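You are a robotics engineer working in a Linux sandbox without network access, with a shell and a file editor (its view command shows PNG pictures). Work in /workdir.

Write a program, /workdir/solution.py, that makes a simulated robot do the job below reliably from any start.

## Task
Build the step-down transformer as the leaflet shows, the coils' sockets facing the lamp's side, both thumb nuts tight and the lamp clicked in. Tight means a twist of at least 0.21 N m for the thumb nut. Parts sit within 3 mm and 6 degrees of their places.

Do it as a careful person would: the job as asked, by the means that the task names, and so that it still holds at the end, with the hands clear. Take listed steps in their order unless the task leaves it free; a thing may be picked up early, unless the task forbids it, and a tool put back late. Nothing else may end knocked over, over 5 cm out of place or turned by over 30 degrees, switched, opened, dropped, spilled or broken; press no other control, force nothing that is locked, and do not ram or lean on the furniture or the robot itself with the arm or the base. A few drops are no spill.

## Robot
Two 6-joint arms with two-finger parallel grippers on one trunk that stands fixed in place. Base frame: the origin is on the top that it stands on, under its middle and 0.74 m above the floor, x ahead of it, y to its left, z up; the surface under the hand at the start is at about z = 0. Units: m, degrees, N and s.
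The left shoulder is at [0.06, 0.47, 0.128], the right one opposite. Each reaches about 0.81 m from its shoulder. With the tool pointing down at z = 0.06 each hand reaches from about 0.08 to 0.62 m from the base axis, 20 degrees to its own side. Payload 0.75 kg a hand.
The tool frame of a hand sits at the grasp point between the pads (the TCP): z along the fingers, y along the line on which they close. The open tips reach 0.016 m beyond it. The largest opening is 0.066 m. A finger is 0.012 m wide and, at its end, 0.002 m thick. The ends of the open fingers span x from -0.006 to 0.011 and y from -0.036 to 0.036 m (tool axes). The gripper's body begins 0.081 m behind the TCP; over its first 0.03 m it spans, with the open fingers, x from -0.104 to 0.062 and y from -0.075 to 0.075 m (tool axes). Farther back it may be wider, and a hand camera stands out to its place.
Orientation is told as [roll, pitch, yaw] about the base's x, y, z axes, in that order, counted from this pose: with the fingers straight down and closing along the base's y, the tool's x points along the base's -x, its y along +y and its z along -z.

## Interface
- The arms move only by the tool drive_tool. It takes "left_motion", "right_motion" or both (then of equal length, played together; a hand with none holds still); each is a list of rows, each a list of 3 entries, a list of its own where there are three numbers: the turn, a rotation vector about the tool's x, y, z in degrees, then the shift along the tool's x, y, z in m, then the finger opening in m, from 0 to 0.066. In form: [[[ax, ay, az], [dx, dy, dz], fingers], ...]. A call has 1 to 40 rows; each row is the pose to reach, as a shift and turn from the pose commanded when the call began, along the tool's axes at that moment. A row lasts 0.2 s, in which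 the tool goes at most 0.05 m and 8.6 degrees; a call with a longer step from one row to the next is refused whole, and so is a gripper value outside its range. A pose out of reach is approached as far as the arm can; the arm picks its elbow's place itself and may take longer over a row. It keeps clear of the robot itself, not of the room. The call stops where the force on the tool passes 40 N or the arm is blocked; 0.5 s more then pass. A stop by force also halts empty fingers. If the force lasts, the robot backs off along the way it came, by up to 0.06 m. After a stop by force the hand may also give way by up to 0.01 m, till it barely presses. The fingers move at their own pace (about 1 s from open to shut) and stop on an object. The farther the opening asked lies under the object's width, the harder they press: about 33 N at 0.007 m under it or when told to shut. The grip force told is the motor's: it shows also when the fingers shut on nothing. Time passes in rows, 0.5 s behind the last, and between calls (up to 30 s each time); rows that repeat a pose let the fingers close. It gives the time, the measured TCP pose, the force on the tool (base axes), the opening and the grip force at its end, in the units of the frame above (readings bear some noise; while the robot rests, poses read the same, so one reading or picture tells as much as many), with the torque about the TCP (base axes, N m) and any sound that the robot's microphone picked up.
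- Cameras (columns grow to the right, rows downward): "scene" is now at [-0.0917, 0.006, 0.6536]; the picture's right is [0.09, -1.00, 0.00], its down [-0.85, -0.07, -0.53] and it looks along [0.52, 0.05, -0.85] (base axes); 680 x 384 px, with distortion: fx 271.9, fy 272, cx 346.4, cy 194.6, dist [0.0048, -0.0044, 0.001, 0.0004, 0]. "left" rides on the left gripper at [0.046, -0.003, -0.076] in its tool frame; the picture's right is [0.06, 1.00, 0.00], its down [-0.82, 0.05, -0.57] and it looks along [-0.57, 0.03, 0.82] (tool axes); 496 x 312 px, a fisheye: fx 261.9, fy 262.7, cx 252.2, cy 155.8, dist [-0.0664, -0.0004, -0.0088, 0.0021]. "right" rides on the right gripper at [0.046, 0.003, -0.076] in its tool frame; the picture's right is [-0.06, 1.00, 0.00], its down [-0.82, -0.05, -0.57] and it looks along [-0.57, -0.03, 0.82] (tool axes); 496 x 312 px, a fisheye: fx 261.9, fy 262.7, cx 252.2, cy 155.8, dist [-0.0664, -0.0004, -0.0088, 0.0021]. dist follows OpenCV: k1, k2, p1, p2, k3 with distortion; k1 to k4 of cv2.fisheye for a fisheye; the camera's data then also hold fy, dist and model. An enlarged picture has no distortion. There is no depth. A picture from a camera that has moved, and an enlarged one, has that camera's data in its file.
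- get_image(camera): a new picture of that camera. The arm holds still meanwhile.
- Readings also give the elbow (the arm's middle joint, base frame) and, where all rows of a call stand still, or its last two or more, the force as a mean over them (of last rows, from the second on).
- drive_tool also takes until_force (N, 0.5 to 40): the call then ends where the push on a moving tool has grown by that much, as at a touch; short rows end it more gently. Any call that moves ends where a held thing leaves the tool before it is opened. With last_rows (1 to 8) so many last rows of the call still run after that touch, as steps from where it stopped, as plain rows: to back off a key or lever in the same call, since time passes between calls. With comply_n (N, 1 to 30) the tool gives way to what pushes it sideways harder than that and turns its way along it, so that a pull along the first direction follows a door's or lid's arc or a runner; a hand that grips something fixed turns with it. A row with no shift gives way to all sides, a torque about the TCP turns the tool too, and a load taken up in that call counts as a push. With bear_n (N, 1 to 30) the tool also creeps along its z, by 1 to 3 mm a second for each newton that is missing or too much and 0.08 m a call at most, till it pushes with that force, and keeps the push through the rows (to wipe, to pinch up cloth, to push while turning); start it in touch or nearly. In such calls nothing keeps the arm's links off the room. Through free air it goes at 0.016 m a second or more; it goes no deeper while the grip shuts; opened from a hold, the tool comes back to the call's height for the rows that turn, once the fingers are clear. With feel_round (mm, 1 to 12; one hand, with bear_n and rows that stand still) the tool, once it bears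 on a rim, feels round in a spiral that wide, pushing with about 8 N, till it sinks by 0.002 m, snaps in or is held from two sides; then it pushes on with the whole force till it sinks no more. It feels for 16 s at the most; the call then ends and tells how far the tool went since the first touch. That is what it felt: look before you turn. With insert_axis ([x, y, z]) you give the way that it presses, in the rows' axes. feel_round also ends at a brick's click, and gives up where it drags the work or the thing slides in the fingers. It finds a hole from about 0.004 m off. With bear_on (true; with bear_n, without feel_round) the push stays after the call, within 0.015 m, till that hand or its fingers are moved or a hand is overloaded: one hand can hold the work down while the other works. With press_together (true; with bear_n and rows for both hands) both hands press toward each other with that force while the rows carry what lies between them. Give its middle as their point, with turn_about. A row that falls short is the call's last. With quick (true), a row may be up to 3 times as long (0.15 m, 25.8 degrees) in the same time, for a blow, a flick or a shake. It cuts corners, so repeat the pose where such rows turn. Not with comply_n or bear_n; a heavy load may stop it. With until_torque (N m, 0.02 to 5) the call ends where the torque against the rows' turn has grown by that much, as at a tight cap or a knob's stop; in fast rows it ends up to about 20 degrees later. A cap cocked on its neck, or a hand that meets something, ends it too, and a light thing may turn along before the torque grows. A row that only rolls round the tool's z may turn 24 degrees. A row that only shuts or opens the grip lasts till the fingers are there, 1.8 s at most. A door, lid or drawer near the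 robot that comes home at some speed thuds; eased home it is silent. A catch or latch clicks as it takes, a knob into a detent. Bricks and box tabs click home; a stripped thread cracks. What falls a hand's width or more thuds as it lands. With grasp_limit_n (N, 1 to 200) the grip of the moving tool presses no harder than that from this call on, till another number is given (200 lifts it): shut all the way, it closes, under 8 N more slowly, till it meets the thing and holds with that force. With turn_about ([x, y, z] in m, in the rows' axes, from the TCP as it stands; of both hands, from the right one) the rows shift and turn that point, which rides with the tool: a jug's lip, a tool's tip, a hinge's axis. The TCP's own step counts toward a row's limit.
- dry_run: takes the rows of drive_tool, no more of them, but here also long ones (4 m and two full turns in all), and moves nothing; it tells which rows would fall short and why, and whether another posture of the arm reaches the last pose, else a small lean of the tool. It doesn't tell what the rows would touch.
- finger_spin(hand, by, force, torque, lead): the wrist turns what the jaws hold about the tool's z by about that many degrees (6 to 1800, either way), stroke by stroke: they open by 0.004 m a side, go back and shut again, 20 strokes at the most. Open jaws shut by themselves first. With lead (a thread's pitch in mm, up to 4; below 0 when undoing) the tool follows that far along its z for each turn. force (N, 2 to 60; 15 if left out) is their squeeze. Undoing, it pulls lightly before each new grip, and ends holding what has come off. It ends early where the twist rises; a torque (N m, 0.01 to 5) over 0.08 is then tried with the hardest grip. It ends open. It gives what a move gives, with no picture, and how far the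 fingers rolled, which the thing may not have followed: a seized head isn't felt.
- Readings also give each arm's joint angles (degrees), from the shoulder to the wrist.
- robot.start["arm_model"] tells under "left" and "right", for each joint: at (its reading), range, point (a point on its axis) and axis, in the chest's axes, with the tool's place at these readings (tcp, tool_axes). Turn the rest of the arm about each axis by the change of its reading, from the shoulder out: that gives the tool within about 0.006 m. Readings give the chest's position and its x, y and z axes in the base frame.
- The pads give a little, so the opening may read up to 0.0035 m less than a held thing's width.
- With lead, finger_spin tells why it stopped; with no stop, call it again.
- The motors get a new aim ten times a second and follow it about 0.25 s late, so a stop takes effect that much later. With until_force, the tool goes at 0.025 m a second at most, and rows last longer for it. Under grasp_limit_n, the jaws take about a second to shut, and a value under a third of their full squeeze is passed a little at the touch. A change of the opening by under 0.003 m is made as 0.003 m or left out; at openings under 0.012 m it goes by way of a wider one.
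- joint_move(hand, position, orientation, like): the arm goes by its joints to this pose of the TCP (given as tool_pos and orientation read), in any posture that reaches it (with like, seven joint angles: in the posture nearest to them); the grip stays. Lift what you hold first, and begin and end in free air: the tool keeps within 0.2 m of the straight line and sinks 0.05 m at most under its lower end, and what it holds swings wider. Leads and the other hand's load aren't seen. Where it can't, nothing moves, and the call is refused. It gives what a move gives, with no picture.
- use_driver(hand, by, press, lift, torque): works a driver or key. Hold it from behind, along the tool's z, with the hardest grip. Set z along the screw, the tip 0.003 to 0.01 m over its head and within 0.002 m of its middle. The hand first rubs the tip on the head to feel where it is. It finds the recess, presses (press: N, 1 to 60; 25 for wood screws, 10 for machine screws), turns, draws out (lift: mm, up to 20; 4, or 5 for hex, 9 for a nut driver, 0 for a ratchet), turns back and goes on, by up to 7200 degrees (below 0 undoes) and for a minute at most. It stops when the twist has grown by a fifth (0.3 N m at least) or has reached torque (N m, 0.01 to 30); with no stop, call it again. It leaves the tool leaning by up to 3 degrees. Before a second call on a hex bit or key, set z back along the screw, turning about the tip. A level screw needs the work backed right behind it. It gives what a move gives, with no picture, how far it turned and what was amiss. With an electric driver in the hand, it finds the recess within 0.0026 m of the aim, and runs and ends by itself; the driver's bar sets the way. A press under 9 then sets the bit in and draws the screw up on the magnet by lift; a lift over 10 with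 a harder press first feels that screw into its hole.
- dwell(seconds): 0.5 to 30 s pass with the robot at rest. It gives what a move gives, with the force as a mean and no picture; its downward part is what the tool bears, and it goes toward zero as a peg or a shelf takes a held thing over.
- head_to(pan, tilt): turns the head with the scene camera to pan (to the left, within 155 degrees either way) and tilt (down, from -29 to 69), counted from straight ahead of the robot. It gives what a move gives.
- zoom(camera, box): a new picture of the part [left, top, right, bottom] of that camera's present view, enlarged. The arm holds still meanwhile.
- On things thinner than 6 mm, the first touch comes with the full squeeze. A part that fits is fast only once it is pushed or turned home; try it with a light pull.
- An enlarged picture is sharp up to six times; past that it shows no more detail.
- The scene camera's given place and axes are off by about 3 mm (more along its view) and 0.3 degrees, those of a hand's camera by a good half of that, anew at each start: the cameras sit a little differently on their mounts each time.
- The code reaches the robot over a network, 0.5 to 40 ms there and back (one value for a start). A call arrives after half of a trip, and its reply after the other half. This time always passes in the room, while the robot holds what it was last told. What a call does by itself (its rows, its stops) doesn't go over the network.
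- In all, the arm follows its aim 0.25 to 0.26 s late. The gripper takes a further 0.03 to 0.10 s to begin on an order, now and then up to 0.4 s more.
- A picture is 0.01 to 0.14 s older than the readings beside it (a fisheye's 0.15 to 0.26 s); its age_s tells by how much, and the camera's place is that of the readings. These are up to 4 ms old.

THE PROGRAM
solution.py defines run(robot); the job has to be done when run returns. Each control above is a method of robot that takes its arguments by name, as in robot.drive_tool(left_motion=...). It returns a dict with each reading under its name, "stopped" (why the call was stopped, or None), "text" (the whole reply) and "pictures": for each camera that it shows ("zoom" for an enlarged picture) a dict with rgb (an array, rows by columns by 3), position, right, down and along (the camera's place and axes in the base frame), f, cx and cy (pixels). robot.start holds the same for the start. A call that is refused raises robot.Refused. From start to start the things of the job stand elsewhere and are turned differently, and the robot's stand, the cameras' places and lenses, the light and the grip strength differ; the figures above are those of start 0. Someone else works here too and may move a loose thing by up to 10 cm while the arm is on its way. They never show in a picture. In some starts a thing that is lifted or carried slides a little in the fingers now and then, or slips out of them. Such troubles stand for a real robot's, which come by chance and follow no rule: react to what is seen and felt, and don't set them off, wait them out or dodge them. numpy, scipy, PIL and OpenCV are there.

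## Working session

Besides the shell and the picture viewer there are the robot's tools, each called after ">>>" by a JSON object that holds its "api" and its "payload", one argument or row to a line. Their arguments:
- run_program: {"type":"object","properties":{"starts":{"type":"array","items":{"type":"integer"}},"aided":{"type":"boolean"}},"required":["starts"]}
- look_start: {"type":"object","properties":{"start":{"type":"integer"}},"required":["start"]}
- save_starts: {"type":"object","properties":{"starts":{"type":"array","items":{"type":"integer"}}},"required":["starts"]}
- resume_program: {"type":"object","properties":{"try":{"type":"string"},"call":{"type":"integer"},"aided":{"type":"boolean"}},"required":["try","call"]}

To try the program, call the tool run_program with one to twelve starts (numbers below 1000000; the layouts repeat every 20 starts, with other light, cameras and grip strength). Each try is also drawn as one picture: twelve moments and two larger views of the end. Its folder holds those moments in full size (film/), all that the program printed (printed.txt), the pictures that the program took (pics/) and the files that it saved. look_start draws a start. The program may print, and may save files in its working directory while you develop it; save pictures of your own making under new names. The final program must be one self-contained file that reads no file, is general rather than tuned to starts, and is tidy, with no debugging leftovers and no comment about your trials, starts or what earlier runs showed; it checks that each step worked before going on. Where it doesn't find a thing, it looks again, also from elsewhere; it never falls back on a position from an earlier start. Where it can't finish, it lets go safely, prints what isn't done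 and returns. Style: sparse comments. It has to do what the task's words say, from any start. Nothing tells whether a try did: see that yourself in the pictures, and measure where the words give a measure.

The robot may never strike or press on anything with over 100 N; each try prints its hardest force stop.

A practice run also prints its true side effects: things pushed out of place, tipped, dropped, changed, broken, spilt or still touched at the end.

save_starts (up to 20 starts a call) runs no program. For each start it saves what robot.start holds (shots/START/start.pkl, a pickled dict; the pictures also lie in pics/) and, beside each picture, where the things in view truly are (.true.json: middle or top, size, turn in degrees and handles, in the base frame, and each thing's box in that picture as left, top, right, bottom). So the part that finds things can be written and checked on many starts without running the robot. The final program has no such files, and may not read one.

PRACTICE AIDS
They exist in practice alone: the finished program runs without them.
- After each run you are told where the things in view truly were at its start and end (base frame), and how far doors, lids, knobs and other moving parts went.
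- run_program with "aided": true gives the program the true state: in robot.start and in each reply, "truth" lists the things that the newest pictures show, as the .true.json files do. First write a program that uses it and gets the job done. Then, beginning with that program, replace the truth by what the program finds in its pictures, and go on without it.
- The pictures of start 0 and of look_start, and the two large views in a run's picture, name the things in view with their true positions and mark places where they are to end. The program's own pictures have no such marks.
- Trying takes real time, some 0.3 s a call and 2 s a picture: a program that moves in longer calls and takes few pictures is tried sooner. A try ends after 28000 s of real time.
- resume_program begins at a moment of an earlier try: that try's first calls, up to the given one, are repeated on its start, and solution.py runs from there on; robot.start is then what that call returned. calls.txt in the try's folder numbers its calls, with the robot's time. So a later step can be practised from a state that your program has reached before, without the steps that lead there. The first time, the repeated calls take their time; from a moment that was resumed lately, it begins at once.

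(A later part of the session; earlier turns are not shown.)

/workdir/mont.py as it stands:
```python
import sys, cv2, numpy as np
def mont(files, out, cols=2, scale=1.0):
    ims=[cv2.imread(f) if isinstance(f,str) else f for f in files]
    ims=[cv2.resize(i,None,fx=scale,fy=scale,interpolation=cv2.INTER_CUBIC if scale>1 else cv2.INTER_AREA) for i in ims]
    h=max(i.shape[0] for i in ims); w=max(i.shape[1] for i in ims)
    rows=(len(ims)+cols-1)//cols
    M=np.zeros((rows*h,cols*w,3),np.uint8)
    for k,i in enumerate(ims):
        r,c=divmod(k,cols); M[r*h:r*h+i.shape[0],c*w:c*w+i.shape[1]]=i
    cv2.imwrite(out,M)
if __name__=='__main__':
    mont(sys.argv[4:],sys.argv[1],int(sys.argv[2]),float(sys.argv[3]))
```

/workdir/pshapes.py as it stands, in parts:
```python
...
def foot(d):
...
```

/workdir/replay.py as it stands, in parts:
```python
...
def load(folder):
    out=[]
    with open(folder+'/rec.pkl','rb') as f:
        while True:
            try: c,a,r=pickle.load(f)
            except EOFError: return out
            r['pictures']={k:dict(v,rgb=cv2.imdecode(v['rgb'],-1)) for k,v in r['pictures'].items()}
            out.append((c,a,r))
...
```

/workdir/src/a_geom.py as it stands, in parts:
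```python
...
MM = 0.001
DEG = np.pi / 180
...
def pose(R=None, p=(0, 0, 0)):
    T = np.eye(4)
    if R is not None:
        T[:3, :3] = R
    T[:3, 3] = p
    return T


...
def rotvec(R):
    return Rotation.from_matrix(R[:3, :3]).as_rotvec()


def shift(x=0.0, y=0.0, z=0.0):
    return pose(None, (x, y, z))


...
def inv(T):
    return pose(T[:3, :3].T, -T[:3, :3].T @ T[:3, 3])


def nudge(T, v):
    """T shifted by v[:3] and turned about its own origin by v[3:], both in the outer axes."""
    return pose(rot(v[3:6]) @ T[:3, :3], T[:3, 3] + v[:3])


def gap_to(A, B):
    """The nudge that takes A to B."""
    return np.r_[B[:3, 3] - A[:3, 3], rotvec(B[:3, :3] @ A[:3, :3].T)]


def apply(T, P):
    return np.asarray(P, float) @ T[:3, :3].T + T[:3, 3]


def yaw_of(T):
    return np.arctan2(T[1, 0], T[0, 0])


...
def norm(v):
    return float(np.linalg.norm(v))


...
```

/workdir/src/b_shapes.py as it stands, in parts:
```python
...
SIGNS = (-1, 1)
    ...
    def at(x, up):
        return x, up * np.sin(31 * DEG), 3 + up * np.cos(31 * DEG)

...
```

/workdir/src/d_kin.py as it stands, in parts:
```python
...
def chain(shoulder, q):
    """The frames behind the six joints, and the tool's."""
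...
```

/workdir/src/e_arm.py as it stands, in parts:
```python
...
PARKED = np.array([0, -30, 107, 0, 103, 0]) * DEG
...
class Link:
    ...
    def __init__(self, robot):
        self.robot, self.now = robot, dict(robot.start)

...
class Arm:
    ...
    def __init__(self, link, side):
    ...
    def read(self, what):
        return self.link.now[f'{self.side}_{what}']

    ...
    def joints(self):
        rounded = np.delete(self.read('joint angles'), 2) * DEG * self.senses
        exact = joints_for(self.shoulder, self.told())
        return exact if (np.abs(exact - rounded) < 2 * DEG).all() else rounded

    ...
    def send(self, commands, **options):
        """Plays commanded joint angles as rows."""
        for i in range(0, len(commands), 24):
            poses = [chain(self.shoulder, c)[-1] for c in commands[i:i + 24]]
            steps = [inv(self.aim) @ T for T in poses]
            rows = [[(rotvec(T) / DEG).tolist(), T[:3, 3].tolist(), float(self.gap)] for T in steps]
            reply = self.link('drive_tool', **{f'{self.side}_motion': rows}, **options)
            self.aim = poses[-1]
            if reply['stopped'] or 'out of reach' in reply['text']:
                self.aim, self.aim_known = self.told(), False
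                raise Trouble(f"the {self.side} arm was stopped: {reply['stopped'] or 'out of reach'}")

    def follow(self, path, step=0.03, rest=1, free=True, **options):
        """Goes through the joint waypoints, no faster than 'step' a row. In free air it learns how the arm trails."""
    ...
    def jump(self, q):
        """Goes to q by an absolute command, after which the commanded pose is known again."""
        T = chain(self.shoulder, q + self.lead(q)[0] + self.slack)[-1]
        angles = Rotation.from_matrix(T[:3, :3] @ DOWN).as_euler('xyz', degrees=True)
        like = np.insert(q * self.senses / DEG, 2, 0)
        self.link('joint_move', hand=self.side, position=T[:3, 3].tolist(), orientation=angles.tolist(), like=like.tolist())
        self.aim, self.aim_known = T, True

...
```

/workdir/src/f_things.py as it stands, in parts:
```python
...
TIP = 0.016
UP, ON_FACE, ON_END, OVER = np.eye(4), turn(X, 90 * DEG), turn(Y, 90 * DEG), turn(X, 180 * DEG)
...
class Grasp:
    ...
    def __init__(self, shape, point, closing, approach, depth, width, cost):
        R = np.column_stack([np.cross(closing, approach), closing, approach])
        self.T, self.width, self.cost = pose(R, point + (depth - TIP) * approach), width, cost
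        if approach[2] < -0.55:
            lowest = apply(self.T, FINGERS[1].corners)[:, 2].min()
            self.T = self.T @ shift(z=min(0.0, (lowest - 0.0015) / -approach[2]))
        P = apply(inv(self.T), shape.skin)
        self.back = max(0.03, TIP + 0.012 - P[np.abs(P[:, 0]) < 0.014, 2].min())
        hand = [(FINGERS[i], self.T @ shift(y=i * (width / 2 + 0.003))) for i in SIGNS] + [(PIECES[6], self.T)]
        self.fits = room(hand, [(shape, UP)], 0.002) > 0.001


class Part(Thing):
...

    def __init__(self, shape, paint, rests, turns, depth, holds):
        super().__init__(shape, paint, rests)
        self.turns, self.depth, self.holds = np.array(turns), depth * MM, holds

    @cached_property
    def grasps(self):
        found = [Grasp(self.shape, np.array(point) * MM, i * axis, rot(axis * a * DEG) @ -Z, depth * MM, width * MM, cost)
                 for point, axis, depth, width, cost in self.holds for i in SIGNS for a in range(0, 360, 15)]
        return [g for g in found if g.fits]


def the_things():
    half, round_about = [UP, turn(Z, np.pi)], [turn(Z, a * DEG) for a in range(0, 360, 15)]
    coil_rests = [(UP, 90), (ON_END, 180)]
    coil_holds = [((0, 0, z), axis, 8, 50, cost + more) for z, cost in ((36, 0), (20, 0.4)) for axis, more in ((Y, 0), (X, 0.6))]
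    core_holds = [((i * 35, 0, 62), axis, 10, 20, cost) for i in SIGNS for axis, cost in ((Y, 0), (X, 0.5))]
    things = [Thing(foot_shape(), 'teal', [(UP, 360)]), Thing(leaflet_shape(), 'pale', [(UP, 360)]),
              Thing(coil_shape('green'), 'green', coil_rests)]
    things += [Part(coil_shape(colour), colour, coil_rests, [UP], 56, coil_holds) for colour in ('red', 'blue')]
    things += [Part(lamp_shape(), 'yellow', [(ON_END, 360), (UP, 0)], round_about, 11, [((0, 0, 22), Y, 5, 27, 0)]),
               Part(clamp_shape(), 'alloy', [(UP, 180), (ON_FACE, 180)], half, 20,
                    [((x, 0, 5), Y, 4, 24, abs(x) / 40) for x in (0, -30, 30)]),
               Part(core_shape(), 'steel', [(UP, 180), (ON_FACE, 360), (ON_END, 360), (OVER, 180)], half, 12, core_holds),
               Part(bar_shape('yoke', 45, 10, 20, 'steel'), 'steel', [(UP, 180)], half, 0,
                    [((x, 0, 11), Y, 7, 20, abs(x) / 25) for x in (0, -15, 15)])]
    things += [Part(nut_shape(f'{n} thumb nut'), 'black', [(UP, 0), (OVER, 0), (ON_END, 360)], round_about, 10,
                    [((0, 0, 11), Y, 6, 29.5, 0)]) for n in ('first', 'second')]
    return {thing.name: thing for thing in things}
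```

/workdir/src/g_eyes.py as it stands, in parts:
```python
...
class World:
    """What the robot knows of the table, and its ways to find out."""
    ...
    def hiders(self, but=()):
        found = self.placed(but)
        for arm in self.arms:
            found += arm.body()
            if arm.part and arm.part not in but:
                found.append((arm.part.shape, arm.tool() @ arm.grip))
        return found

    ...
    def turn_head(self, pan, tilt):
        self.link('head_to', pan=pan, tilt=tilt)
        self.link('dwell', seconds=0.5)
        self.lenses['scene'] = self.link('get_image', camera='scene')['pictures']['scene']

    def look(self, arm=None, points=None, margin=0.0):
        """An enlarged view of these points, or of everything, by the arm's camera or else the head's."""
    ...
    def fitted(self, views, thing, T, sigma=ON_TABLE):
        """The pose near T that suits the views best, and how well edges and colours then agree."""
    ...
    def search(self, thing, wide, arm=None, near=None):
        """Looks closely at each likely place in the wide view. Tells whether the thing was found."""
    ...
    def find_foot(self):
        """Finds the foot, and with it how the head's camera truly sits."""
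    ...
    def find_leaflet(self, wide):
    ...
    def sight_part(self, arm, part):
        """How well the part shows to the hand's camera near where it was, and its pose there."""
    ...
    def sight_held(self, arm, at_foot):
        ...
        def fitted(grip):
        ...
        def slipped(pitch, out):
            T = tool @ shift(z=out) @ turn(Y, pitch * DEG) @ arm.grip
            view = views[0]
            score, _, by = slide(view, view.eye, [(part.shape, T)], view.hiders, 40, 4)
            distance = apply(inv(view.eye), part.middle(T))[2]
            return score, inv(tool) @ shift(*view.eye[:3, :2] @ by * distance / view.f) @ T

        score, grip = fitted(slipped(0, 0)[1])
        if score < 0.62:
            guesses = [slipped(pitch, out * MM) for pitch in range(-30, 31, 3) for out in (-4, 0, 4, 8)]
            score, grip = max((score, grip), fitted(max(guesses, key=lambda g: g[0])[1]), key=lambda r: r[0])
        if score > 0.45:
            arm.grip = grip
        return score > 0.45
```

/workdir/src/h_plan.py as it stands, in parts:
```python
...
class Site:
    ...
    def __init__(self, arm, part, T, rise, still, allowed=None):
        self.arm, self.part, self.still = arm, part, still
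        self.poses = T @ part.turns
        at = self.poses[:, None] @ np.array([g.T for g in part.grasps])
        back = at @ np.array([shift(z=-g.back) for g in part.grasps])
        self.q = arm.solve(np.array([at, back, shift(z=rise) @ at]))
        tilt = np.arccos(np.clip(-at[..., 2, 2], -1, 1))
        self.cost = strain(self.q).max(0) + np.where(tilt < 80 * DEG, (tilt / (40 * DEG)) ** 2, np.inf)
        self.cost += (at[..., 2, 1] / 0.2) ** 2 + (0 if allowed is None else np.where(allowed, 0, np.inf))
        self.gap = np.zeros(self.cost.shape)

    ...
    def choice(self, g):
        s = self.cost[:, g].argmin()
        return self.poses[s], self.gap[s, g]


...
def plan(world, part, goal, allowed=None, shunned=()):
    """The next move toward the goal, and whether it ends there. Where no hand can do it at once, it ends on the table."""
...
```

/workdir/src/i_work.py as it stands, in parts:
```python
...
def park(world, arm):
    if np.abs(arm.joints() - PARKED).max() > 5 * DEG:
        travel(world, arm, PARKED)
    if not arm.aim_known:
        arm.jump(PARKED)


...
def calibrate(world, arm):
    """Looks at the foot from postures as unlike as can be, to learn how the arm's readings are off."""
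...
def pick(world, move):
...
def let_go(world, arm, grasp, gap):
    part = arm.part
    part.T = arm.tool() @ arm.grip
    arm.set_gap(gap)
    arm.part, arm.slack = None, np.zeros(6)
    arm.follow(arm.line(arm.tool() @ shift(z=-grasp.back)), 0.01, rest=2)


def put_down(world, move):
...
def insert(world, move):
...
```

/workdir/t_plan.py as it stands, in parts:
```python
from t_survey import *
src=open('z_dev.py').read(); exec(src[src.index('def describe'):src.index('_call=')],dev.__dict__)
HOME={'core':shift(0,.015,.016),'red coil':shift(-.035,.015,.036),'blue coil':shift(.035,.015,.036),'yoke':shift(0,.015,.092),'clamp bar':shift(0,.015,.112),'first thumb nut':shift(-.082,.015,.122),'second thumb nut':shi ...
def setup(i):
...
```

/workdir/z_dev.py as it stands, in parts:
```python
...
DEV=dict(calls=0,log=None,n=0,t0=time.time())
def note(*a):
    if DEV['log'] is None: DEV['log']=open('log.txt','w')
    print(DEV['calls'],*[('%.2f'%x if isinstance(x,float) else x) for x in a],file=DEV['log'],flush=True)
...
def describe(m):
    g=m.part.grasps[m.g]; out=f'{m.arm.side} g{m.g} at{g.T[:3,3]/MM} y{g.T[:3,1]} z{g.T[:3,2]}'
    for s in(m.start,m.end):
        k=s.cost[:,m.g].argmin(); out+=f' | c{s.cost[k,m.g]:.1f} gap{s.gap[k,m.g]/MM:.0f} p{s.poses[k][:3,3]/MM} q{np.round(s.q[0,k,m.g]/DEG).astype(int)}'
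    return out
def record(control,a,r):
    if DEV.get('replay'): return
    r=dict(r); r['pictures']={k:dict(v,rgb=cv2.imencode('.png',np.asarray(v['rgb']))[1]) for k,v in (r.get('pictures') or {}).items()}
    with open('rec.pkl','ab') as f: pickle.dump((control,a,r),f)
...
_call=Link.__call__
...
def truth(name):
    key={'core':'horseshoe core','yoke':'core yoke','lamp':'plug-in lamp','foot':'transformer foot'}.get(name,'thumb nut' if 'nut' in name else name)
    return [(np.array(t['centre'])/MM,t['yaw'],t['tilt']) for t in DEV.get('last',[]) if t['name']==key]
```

```bash
cd /workdir && sed -n '17,200p' runs/012_start5/log.txt | cut -c1-260; ls runs/012_start5
```

```text
25 foot [295.9  -2.4  -0. ] -90.18 []
25 route 0 0.00 40.00 40.00
27 sight left 0.89 501.33 [ 4.6  1.5  1.2  0.5 -0.4 -3.3]
27 route 0 0.00 25.00 25.00
29 sight left 0.86 480.22 [ 0.7  0.3  2.6 -0.   0.3  0.5]
29 route 0 0.00 25.00 25.00
31 sight left 0.87 731.71 [ 0.8  0.4  1.4 -0.1  0.3 -0. ]
31 route 0 0.00 25.00 25.00
33 sight left 0.86 682.06 [ 0.   0.1 -1.1 -0.3  0.2 -0.1]
33 route 1 0.00 25.00 25.00
35 sight left 0.86 598.29 [ 0.6  0.6 -0.3 -0.1  0.2 -0. ]
35 route 0 0.00 25.00 25.00
37 sight left 0.83 711.94 [ 0.1  1.4 -2.  -0.1  0.  -0. ]
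37 errors left [-0.6 -0.1 -0.4  0.5  1.   2.5] [ 6.1 -0.7 -0.8 -0.6  0.3  1.4] [-0.1  0.   0.1]
37 route 0 0.00 25.00 25.00
39 route 0 0.00 40.00 40.00
41 sight right 0.89 462.86 [-0.2 -1.1 -2.8  1.4  1.6 -2.9]
41 route 6 0.00 25.00 25.00
44 sight right 0.89 552.60 [-3.6 -0.6  0.4  0.5 -0.3  0.1]
44 route 0 0.00 25.00 25.00
46 sight right 0.85 783.13 [ 1.5 -1.1  0.1 -0.2  0.1 -0. ]
46 route 0 0.00 25.00 25.00
48 sight right 0.84 673.82 [-0.3  0.1 -0.3 -0.  -0.   0. ]
48 route 0 0.00 25.00 25.00
50 sight right 0.85 678.24 [ 0.4 -0.2  0.1 -0.  -0.1  0.1]
50 route 0 0.00 25.00 25.00
52 sight right 0.87 580.80 [ 0.5  0.4 -0.5 -0.1 -0.   0. ]
52 errors right [-0.7 -0.3  0.3  2.1 -0.7  1.9] [-0.2 -4.   0.1  0.3 -1.   4.4] [-0.1 -0.1 -0. ]
52 route 0 0.00 25.00 25.00
54 PLAN core True 0.00 left g75 at[35.  0. 68.] y[ 0. -1.  0.] z[ 0.  0. -1.] | c0.0 gap42 p[334.3 215.3  -0. ] q[-48   8 113   0  59 -78] | c0.0 gap42 p[310.9  -2.5  16. ] q[-60  32  72   0  76  27] 64.01
54 route 1 0.00 25.00 23.00
56 part core 0.83 [ 2.5 -0.2 -0.4  0.  -0.5  0.1] [(array([333., 218.,  38.]), 27.0, 0)]
57 settle [-0.8 -1.1 -5.2 -0.2  0.1 -0. ]
58 settle [-0.1 -0.3 -1.1  0.  -0.1 -0.1]
59 closed 19.70 33.10 [-0.2 -0.5  0.3 -0.1  0.1  0.1]
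60 lifted [-0.2 -0.4 -0.1 -0.  -0.1  0.1] [0.1, 0.2, -9.7]
61 held core [ 59.  173.3   0.    0.    0.    0.    0.    0. ] grip [-1.5 -0.2  0.2 -0.   0.9 -0.1] arm [ 0.  0. -0. -0. -0. -0.] [(array([330., 219.,  48.]), 27.0, 6)]
61 held core [ 78.9 159.4   0.    0.    0.    0.    0.    0. ] grip [ 2.9 -0.4 -1.3 -0.  -0.6  0. ] arm [ 0.  0. -0.  0.  0.  0.] [(array([330., 219.,  48.]), 27.0, 6)]
61 route 71 0.08 5.84 22.00
65 held core [ 44.1 111.4  72.5 306.8  15.4 248.8  80.1 634.4] grip [-1.   0.2 -0.   0.1  0.8  0.1] arm [ 0.7 -0.1  0.1 -0.1  0.2  0. ] [(array([310.,  10.,  73.]), -90.0, 18)]
65 held core [ 81.3 100.   80.4 317.6  67.8 236.6  82.  660.1] grip [ 4.4 -0.3 -0.5  0.2 -2.6  0.1] arm [ 0.8 -0.1  0.1 -0.   0.2  0. ] [(array([310.,  10.,  73.]), -90.0, 18)]
66 settle [ 0.2 -1.3  3.7 -1.1 -0.   0.4]
67 settle [ 0.1 -0.4  3.5 -0.4 -0.2  0.1]
68 settle [ 0.2 -0.3  2.8 -0.2 -0.2  0.2]
69 settle [ 0.3 -0.2  1.  -0.  -0.2  0.2]
71 held core [ 67.5  66.4  80.8 378.6  24.3 198.9  78.3 603.4] grip [-0.3  0.2 -0.3  0.6  0.1 -0.1] arm [ 0.6 -0.1 -0.6 -0.   0.1  0. ] [(array([309.,   4.,  62.]), -90.0, 9)]
71 held core [ 67.2  64.5  80.8 381.7  43.7 220.6  79.6 609.3] grip [ 1.3 -0.5 -1.  -0.2 -1.5 -0.1] arm [ 0.6 -0.1 -0.6  0.   0.1  0. ] [(array([309.,   4.,  62.]), -90.0, 9)]
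71 settle [  0.8   5.8   0.1 -10.6  -0.1  -0.1]
71 Traceback (most recent call last):
  File "solution.py", line 702, in __call__
    reply = getattr(self.robot, control)(**args)
           ~~~~~~~~~~~~^^
Refused: row 1 steps farther than a row can; nothing moved

During handling of the above exception, another exception occurred:

Traceback (most recent call last):
  File "solution.py", line 1580, in run
    insert(w,m); let_go(w,m.arm,p.grasps[m.g],m.end.choice(m.g)[1])
    ~~~~~~^^^^^
  File "solution.py", line 1507, in insert
    arm.settle(tool_at(part.depth + HOVER), 0.6 * MM, 0.4 * DEG)
    ~~~~~~~~~~^^^^^^^^^^^^^^^^^^^^^^^^^^^^^^^^^^^^^^^^^^^^^^^^^^
  File "solution.py", line 845, in settle
    self.send([command])
    ~~~~~~~~~^^^^^^^^^^^
  File "solution.py", line 783, in send
    reply = self.link('drive_tool', **{f'{self.side}_motion': rows}, **options)
  File "solution.py", line 1550, in _counted
    r=_call(self,control,**a); DEV['calls']+=1; record(control,a,r)
  File "solution.py", line 704, in __call__
    raise Trouble(f'{control} was refused: {refusal}')
<run_path>.Trouble: drive_tool was refused: row 1 steps farther than a row can; nothing moved

72 END 88.70
calls.txt
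film
film.png
log.txt
pics
printed.txt
rec.pkl
s001_27_sight.jpg
s002_29_sight.jpg
s003_31_sight.jpg
s004_33_sight.jpg
s005_35_sight.jpg
s006_37_sight.jpg
s007_41_sight.jpg
s008_44_sight.jpg
s009_46_sight.jpg
s010_48_sight.jpg
s011_50_sight.jpg
s012_52_sight.jpg
s013_56_core.jpg
s014_61_held_core.jpg
s015_61_held_core.jpg
s016_65_held_core.jpg
s017_65_held_core.jpg
s018_65_held_core.jpg
s019_65_held_core.jpg
s020_71_held_core.jpg
s021_71_held_core.jpg
s022_71_held_core.jpg
s023_71_held_core.jpg
solution.py
state.pkl
```

```bash
cd /workdir && R=runs/012_start5; python3 mont.py tmp/m.png 4 0.8 $R/s001*.jpg $R/s013*.jpg $R/s015*.jpg $R/s018*.jpg $R/s019*.jpg $R/s02[23]*.jpg
```

```text
(no output)
```

View /workdir/tmp/m.png

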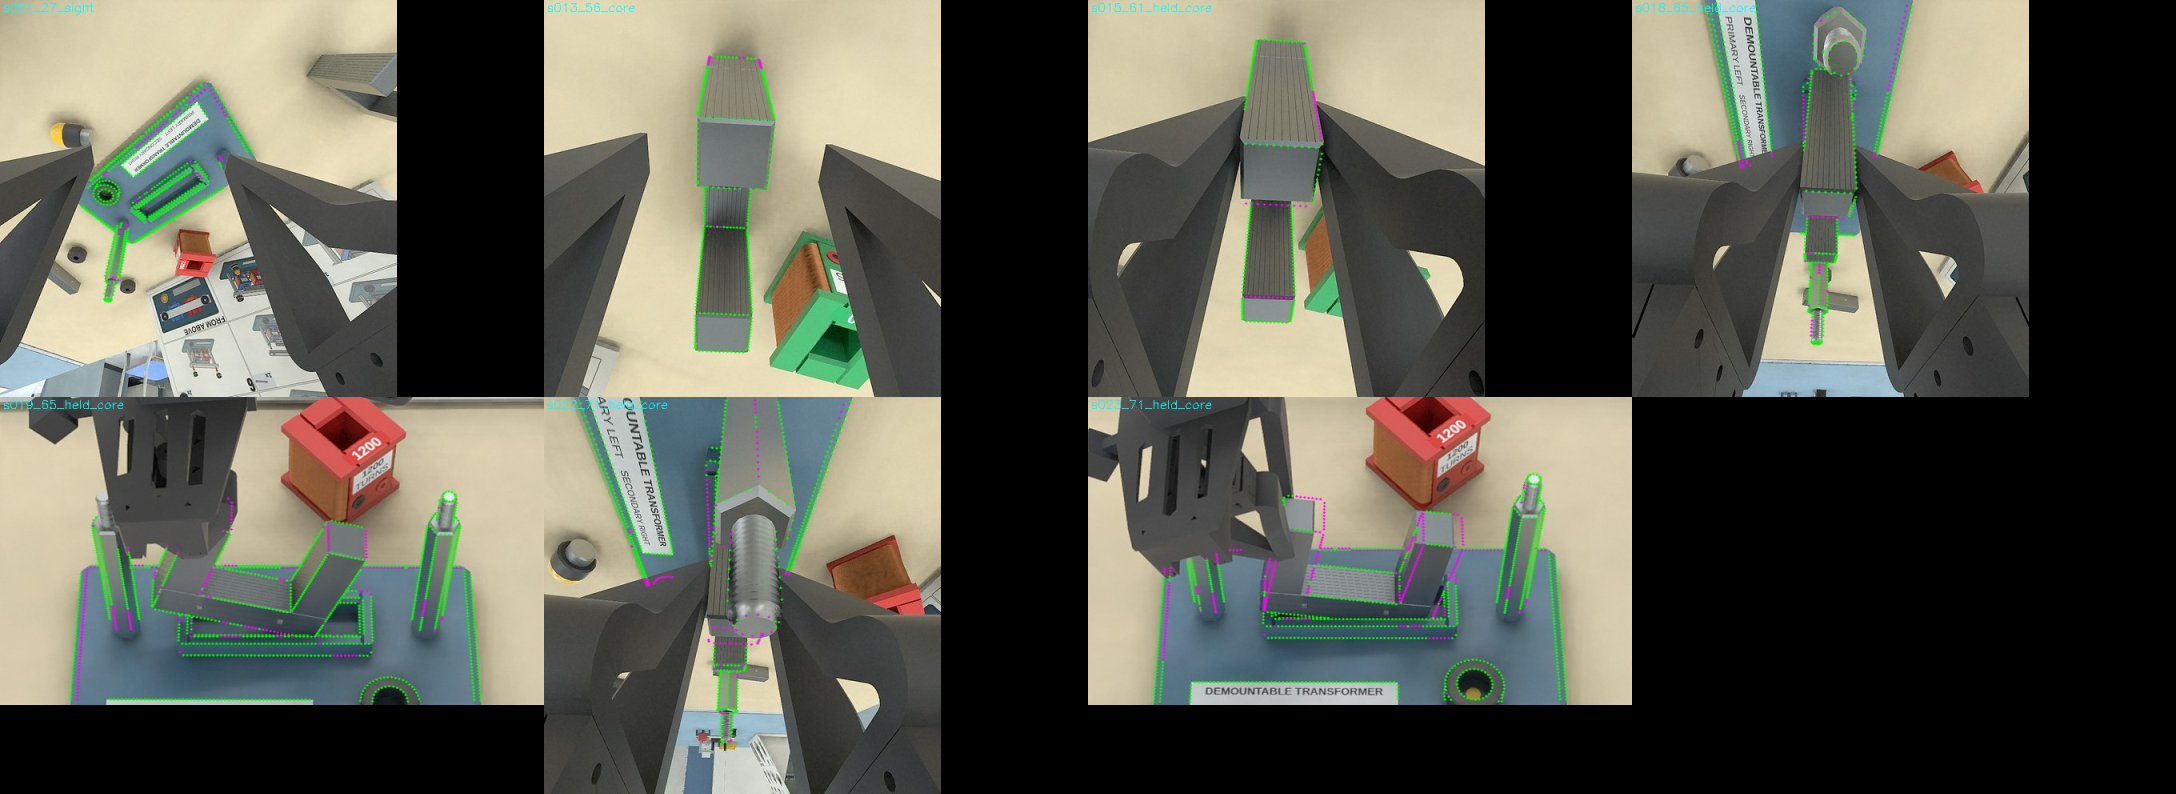

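```bash
cd /workdir && python3 - <<'E'
def sub(p,a,b):
    s=open(p).read(); assert s.count(a)==1,(p,a,s.count(a)); open(p,'w').write(s.replace(a,b))
sub('src/f_things.py',"""        self.T, self.width, self.cost = pose(R, point + (depth - TIP) * approach), width, cost
""","""        self.T, self.point, self.width, self.cost = pose(R, point + (depth - TIP) * approach), point, width, cost
""")
sub('src/f_things.py',"""    def __init__(self, shape, paint, rests, turns, depth, holds):
        super().__init__(shape, paint, rests)
        self.turns, self.depth, self.holds = np.array(turns), depth * MM, holds
""","""    def __init__(self, shape, paint, rests, turns, depth, weight, holds):
        super().__init__(shape, paint, rests)
        self.turns, self.depth, self.weight, self.holds = np.array(turns), depth * MM, weight, holds
""")
sub('src/f_things.py',"""    core_holds = [((i * 35, 0, 62), axis, 10, 20, cost) for i in SIGNS for axis, cost in ((Y, 0), (X, 0.5))]
""","""    core_holds = [((i * 35, 0, 62), X, 12, 20, 0) for i in SIGNS] + [((0, 0, 17), Y, 4, 20, 1.5)]
""")
sub('src/f_things.py',"[UP], 56, coil_holds","[UP], 56, 2, coil_holds")
sub('src/f_things.py',"round_about, 11, [","round_about, 11, 0.3, [")
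sub('src/f_things.py',"half, 20,\n                    [((x, 0, 5), Y, 4, 24, abs(x) / 40)","half, 20, 1.3,\n                    [((x, 0, 5), Y, 4, 24, 0)")
sub('src/f_things.py',"half, 12, core_holds","half, 12, 6, core_holds")
sub('src/f_things.py',"half, 0,\n                    [((x, 0, 11), Y, 7, 20, abs(x) / 25)","half, 0, 2.8,\n                    [((x, 0, 11), Y, 7, 20, 0)")
sub('src/f_things.py',"round_about, 10,\n","round_about, 10, 0.2,\n")
sub('src/h_plan.py',"""        self.cost += (at[..., 2, 1] / 0.2) ** 2 + (0 if allowed is None else np.where(allowed, 0, np.inf))
""","""        levers = np.array([np.cross(part.shape.centre - g.point, g.T[:3, 1]) for g in part.grasps])
        self.cost += (at[..., 2, 1] / 0.2) ** 2 + part.weight * np.abs(self.poses[:, 2, :3] @ levers.T) / 0.04
        self.cost += 0 if allowed is None else np.where(allowed, 0, np.inf)
""")
sub('src/e_arm.py',"""        for i in range(0, len(commands), 24):
            poses = [chain(self.shoulder, c)[-1] for c in commands[i:i + 24]]
            steps = [inv(self.aim) @ T for T in poses]
            rows = [[(rotvec(T) / DEG).tolist(), T[:3, 3].tolist(), float(self.gap)] for T in steps]
            reply = self.link('drive_tool', **{f'{self.side}_motion': rows}, **options)
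            self.aim = poses[-1]
""","""        poses = [self.aim]
        for command in commands:
            last = poses[-1]
            way = gap_to(last, chain(self.shoulder, command)[-1])
            n = int(max(norm(way[:3]) / 0.045, norm(way[3:]) / (8 * DEG))) + 1
            poses += [nudge(last, way * (i + 1) / n) for i in range(n)]
        for i in range(1, len(poses), 20):
            steps = [inv(self.aim) @ T for T in poses[i:i + 20]]
            rows = [[(rotvec(T) / DEG).tolist(), T[:3, 3].tolist(), float(self.gap)] for T in steps]
            reply = self.link('drive_tool', **{f'{self.side}_motion': rows}, **options)
            self.aim = self.aim @ steps[-1]
""")
sub('src/g_eyes.py',"""        if score < 0.62:
            guesses = [slipped(pitch, out * MM) for pitch in range(-30, 31, 3) for out in (-4, 0, 4, 8)]
            score, grip = max((score, grip), fitted(max(guesses, key=lambda g: g[0])[1]), key=lambda r: r[0])
""","""        if score < 0.72:
            guesses = [slipped(pitch, out * MM) for pitch in range(-30, 31, 3) for out in (-4, 0, 4, 8)]
            for _, guess in sorted(guesses, key=lambda g: -g[0])[:3]:
                score, grip = max((score, grip), fitted(guess), key=lambda r: r[0])
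""")
sub('z_dev.py',"""    r=_call(self,control,**a); DEV['calls']+=1; record(control,a,r)
""","""    DEV['calls']+=1; r=_call(self,control,**a); record(control,a,r)
""")
E
cat >> z_dev.py <<'E'
def checkpoint(w,tag=''):
    if DEV.get('replay'): return
    note('CHECKPOINT',tag,'t=%.0f real=%.0f'%(w.link.now['t'],time.time()-DEV['t0']))
    th={n:{k:v for k,v in vars(t).items() if k in('T','built','fallen')} for n,t in w.things.items()}
    ar=[dict({k:v for k,v in vars(a).items() if k not in('link','part')},part=a.part and a.part.name) for a in w.arms]
    pickle.dump(dict(th=th,ar=ar,w={k:getattr(w,k) for k in('scene_error','tables','lenses')},start=DEV.setdefault('start',w.link.robot.start),now=w.link.now,calls=DEV['calls']),open('state_%d.pkl'%DEV['calls'],'wb'))
def resumed(robot,path):
    s=pickle.load(open(path,'rb'))
    class Shim: start=s['start']
    w=World(Shim()); DEV['start']=s['start']; w.link.robot=robot; w.link.now.update(s['now']); w.link.now.update(robot.start); vars(w).update(s['w']); DEV['calls']=s['calls']
    for n,d in s['th'].items(): vars(w.things[n]).update(d)
    for a,d in zip(w.arms,s['ar']): vars(a).update(d); a.part=w.things.get(d['part'])
    return w
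E
cat > e7.py <<'E'
HOME={'core':shift(0,.015,.016),'red coil':shift(-.035,.015,.036),'blue coil':shift(.035,.015,.036),'yoke':shift(0,.015,.092),'clamp bar':shift(0,.015,.112),'first thumb nut':shift(-.082,.015,.122),'second thumb nut':shift(.082,.015,.122),'lamp':shift(.06,-.037,.0164)}
def run(robot):
    w=World(robot)
    for a in w.arms:
        q0=a.joints(); a.follow([np.r_[q0[0]*0.7,PARKED[1:5],q0[5]*0.7],PARKED],free=False); a.jump(PARKED)
    w.turn_head(0,62); w.find_foot(); wide=w.look(); w.find_leaflet(wide)
    for th in list(w.things.values())[2:]:
        wide.hiders=w.hiders(); w.search(th,wide)
    note('foot',w.foot.T[:3,3]/MM,yaw_of(w.foot.T)/DEG,truth('foot'))
    for a in w.arms: calibrate(w,a); park(w,a)
    try:
      for n,H in list(HOME.items())[:5]:
        p=w.things[n]; checkpoint(w,n)
        for k in range(3):
            m,final,c=plan(w,p,w.foot.T@H); note('PLAN',n,final,c,describe(m),time.time()-DEV['t0'])
            for a in w.arms:
                if a is not m.arm: park(w,a)
            pick(w,m)
            if not final: put_down(w,m); continue
            insert(w,m); let_go(w,m.arm,p.grasps[m.g],m.end.choice(m.g)[1])
            sc,T=w.sight_part(m.arm,p); note('RESULT',n,gap_to(m.end.choice(m.g)[0],T)/U); p.T=m.end.choice(m.g)[0]; p.built=True
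            break
      for a in w.arms: park(w,a)
    except Exception: note(traceback.format_exc())
    w.look(None,apply(w.foot.T,w.foot.shape.corners),0.02); checkpoint(w,'END')
E
export OMP_NUM_THREADS=1; cat t_plan.py | head -30; python3 build.py z_dev.py e7.py
```

```text
from t_survey import *
src=open('z_dev.py').read(); exec(src[src.index('def describe'):src.index('_call=')],dev.__dict__)
HOME={'core':shift(0,.015,.016),'red coil':shift(-.035,.015,.036),'blue coil':shift(.035,.015,.036),'yoke':shift(0,.015,.092),'clamp bar':shift(0,.015,.112),'first thumb nut':shift(-.082,.015,.122),'second thumb nut':shift(.082,.015,.122),'lamp':shift(.06,-.037,.0164)}
def setup(i):
    r,w=world(i); tr=r.truth; nuts=sorted([t for t in tr if t['name']=='thumb nut'],key=lambda t:-t['centre'][1])
    for t in tr:
        n=NAMES.get(t['name'],t['name']); T=true_T(t)
        if n=='thumb nut': n=('first' if t is nuts[0] else 'second')+' thumb nut'
        if n=='lamp': T=T@w.things[n].rests[0][0]
        if n=='leaflet': T=T@shift(y=-0.095)
        w.things[n].T=T
    if w.foot.T is None: w.foot.T=flat(.295,.05,-np.pi/2); w.things['leaflet'].T=flat(.48,0.02,-np.pi/2)
    return r,w
if __name__=='__main__':
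  v='-v' in sys.argv
  if not v: dev.note=lambda *a:None
  for i in [int(a) for a in sys.argv[1:] if a!='-v']:
    r,w=setup(i); line=f'{i:2d}'; t0=time.time()
    for n,H in HOME.items():
        p=w.things[n]; allowed=[g.T[2,2]<-0.999 for g in p.grasps] if 'nut' in n else None; line+=f' | {n[:3]}'
        for k in range(3):
            try: m,final,c=plan(w,p,w.foot.T@H,allowed)
            except Trouble as e: line+=' FAIL'; break
            if v: print(n,final,'%.1f'%c,dev.describe(m))
            g=p.grasps[m.g]; tl=[np.degrees(np.arccos(np.clip(-(s.choice(m.g)[0]@g.T)[2,2],-1,1))) for s in(m.start,m.end)]
            line+=f' {m.arm.side[0].upper()}{c:.1f}'+('/%.0f'%max(tl) if max(tl)>1 else ''); p.T=m.end.choice(m.g)[0]
            if final: break
        p.T=w.foot.T@H
    print(line,'%.0fs'%(time.time()-t0),flush=True)
```

>>> {"api": "run_program", "payload": {
  "starts": [5],
  "aided": true
}}

```text
start 5: the program ran to its end; ended at 134 s after 96 calls; force stops 0; side effects: none; picture: runs/013_start5/film.png
truly, at the start (base frame, m): horseshoe core middle [0.333, 0.218, 0.038], turned 27.0 degrees; red coil middle [0.422, -0.038, 0.025], turned -49.0 degrees; blue coil middle [0.116, -0.211, 0.025], turned -48.0 degrees; core yoke middle [0.334, -0.277, 0.01], turned 165.0 degrees; clamp bar middle [0.025, 0.181, 0.005], turned 35.0 degrees; thumb nut middle [0.438, -0.201, 0.009], turned -112.0 degrees; thumb nut middle [0.315, -0.2, 0.009], turned 138.0 degrees; plug-in lamp middle [0.184, -0.037, 0.014], turned -136.0 degrees; transformer foot middle [0.295, 0.0, 0.066], turned -90.0 degrees; green coil middle [0.37, 0.3, 0.025], turned -82.0 degrees; leaflet middle [0.579, 0.013, 0.133], turned -90.0 degrees
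truly, at the end (base frame, m): horseshoe core middle [0.31, 0.0, 0.054], turned -90.0 degrees; red coil middle [0.422, -0.038, 0.025], turned -49.0 degrees; blue coil middle [0.116, -0.211, 0.025], turned -48.0 degrees; core yoke middle [0.334, -0.277, 0.01], turned 165.0 degrees; clamp bar middle [0.025, 0.181, 0.005], turned 35.0 degrees; thumb nut middle [0.438, -0.201, 0.009], turned -112.0 degrees; thumb nut middle [0.315, -0.2, 0.009], turned 138.0 degrees; plug-in lamp middle [0.184, -0.037, 0.014], turned -136.0 degrees; transformer foot middle [0.295, 0.0, 0.066], turned -90.0 degrees; leaflet middle [0.579, 0.013, 0.133], turned -90.0 degrees; green coil middle [0.37, 0.3, 0.025], turned -82.0 degrees
```

```bash
cd /workdir && sed -n '/CHECKPOINT core/,$p' runs/013_start5/log.txt | cut -c1-260; R=runs/013_start5; python3 mont.py tmp/m.png 4 0.8 $(ls $R/s0*.jpg | tail -n +13)
```

```text
55 CHECKPOINT core t=86 real=67
55 PLAN core True 1.21 left g19 at[-35.   0.  66.] y[1. 0. 0.] z[ 0.  0. -1.] | c0.0 gap42 p[334.5 215.3  -0. ] q[-48   8 113   0  59  12] | c1.2 gap28 p[311.1  -2.5  16. ] q[-60  32  72   0  76 117] 67.81
55 route 1 0.00 25.00 21.38
57 part core 0.56 [ 1.6 -0.3 -0.6 -0.2 -0.4  0.2] [(array([333., 218.,  38.]), 27.0, 0)]
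58 settle [-0.7 -2.5 -4.9 -0.1 -0.   0.1]
59 settle [-0.7 -0.3 -1.1 -0.1 -0.   0.1]
60 closed 19.70 33.20 [ 0.5  0.5 -0.3 -0.1 -0.1  0.4]
61 lifted [-0.3 -0.3 -0.3  0.  -0.1 -0.4] [0.5, -0.5, -11.0]
62 held core [ 68.1 255.6   0.    0.    0.    0.    0.    0. ] grip [ 0.3  0.1 -0.2 -0.  -0.1  0.3] arm [ 0.  0.  0.  0. -0. -0.] [(array([330., 221.,  51.]), 27.0, 1)]
62 held core [ 68.1 255.6   0.    0.    0.    0.    0.    0. ] grip [ 0.3  0.1 -0.2 -0.  -0.1  0.3] arm [ 0.  0.  0.  0. -0. -0.] [(array([330., 221.,  51.]), 27.0, 1)]
62 held core [ 41.5 270.6   0.    0.    0.    0.    0.    0. ] grip [ 0.1 -0.   1.2 -0.2 -0.6 -0.3] arm [0. 0. 0. 0. 0. 0.] [(array([330., 221.,  51.]), 27.0, 1)]
62 held core [ 50.4 260.    0.    0.    0.    0.    0.    0. ] grip [-0.3  0.8  1.1  0.4  0.3  0.3] arm [ 0. -0. -0. -0. -0.  0.] [(array([330., 221.,  51.]), 27.0, 1)]
62 route 71 0.13 12.48 16.68
66 held core [ 76.7 181.   81.8 477.8  64.3 178.7  80.  681.8] grip [0.  0.  0.1 0.3 0.2 0. ] arm [ 0.1 -0.7  0.4 -0.2  0.3 -0.1] [(array([308.,   0.,  82.]), -90.0, 1)]
66 held core [ 76.7 181.   81.8 477.8  64.3 178.7  80.  681.8] grip [0.  0.  0.1 0.3 0.2 0. ] arm [ 0.1 -0.7  0.4 -0.2  0.3 -0.1] [(array([308.,   0.,  82.]), -90.0, 1)]
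66 held core [ 76.1 182.8  81.7 477.9  72.4 178.2  80.1 678.3] grip [-0.3  0.8  2.8  0.2 -0.1  0.1] arm [ 0.2 -0.8  0.7 -0.2  0.3 -0.1] [(array([308.,   0.,  82.]), -90.0, 1)]
66 held core [ 47.  179.   79.7 489.6  65.6 177.3  80.1 681.4] grip [-0.  -1.3  0.3  0.1 -0.6  0. ] arm [ 0.2 -0.7  0.5 -0.3  0.3 -0.1] [(array([308.,   0.,  82.]), -90.0, 1)]
67 settle [ 0.1 -0.8 -1.  -0.3  0.  -0.2]
69 held core [ 83.5 180.9  78.  475.3  73.9 159.6  81.4 682. ] grip [-0.3  0.3  1.2  0.3  0.5 -0.1] arm [-0.1 -0.5  0.5 -0.1  0.3 -0.1] [(array([310.,   1.,  70.]), -90.0, 1)]
69 settle [ 0.6 -0.8 -0.3 -0.5  0.2 -0.2]
70 settle [ 1.5 -0.1  2.3 -0.1  0.  -0. ]
71 settle [ 1.5 -0.4  1.3 -0.3 -0.1  0.2]
72 settle [-0.6  1.  -1.9  0.1  0.1  0.1]
73 settle [-0.9  1.1 -0.3  0.3  0.2  0.1]
74 settle [-0.1 -0.2  0.1 -0.1  0.   0.1]
75 entered [ 0.3 -0.6  9.6 -0.4 -0.1  0. ] [-0.8, 0.3, 3.1]
76 settle [ 0.5 -0.9 -1.2 -0.3 -0.4 -0. ]
78 held core [ 84.4 183.7  79.  481.7  72.3 162.2  79.4 684.7] grip [ 0.2  0.4  0.4  0.1  0.3 -0. ] arm [ 0.  -0.5 -0.1 -0.2  0.2 -0.1] [(array([309.,   1.,  71.]), -90.0, 0)]
78 settle [ 0.4 -1.  -0.8 -0.3 -0.3  0.1]
79 settle [-1.  -0.1 -1.  -0.1  0.1 -0.3]
80 settle [-1.3  0.4 -0.1  0.1  0.2 -0.2]
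81 settle [ 0.  -0.9 -0.4 -0.2 -0.1  0.2]
82 settle [-1.1  1.2 -0.3  0.4  0.2  0.2]
83 settle [ 0.4  0.1 -0.   0.  -0.   0.2]
84 entered [-0.3  0.7  5.  -0.2 -0.2  0. ] [-1.4, 2.1, -3.2]
85 seated [ 0.1  0.5 -0.9 -0.1 -0.1  0. ] [1.5, -2.6, 2.8]
88 part core 0.53 [-0.4  0.4 -0.   0.  -0.1  0.3] [(array([310.,   0.,  54.]), -90.0, 0)]
88 RESULT core [-0.2  1.  -0.9 -0.1 -0.2  0.3]
88 CHECKPOINT red coil t=124 real=100
88 PLAN red coil True 0.60 left g47 at[-2.1  0.  43.7] y[0. 1. 0.] z[ 0.3  0.  -1. ] | c0.1 gap66 p[423.4 -41.2  -0. ] q[-55  51  45   1  68 -10] | c0.5 gap66 p[311.2  32.5  36. ] q[-57  24  88 -10  56  35] 100.45
88 route 6 0.00 -0.38 13.35
91 part red coil 0.89 [-0.3 -0.7  0.7 -0.2 -0.2  0.1] [(array([422., -38.,  25.]), -49.0, 0)]
92 settle [ 1.  -0.4 -5.4 -0.1 -0.   0.1]
93 settle [ 1.7 -0.9 -2.2 -0.1 -0.2  0.1]
94 settle [ -0.    0.8 -13.4   0.   -0.   -0. ]
95 Traceback (most recent call last):
  File "solution.py", line 702, in __call__
    reply = getattr(self.robot, control)(**args)
           ~~~~~~~~~~~~^^
Refused: row 1 steps farther than a row can; nothing moved

During handling of the above exception, another exception occurred:

Traceback (most recent call last):
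  File "solution.py", line 1599, in run
    pick(w,m)
    ~~~~^^^^^
  File "solution.py", line 1467, in pick
    arm.settle(T @ grasp.T, 1.2 * MM, 1.0 * DEG, 3)
    ~~~~~~~~~~^^^^^^^^^^^^^^^^^^^^^^^^^^^^^^^^^^^^^
  File "solution.py", line 850, in settle
    self.send([command])
    ~~~~~~~~~^^^^^^^^^^^
  File "solution.py", line 788, in send
    reply = self.link('drive_tool', **{f'{self.side}_motion': rows}, **options)
  File "solution.py", line 1558, in _counted
    DEV['calls']+=1; r=_call(self,control,**a); record(control,a,r)
                       ~~~~~^^^^^^^^^^^^^^^^^^
  File "solution.py", line 704, in __call__
    raise Trouble(f'{control} was refused: {refusal}')
<run_path>.Trouble: drive_tool was refused: row 1 steps farther than a row can; nothing moved

96 CHECKPOINT END t=134 real=106
```

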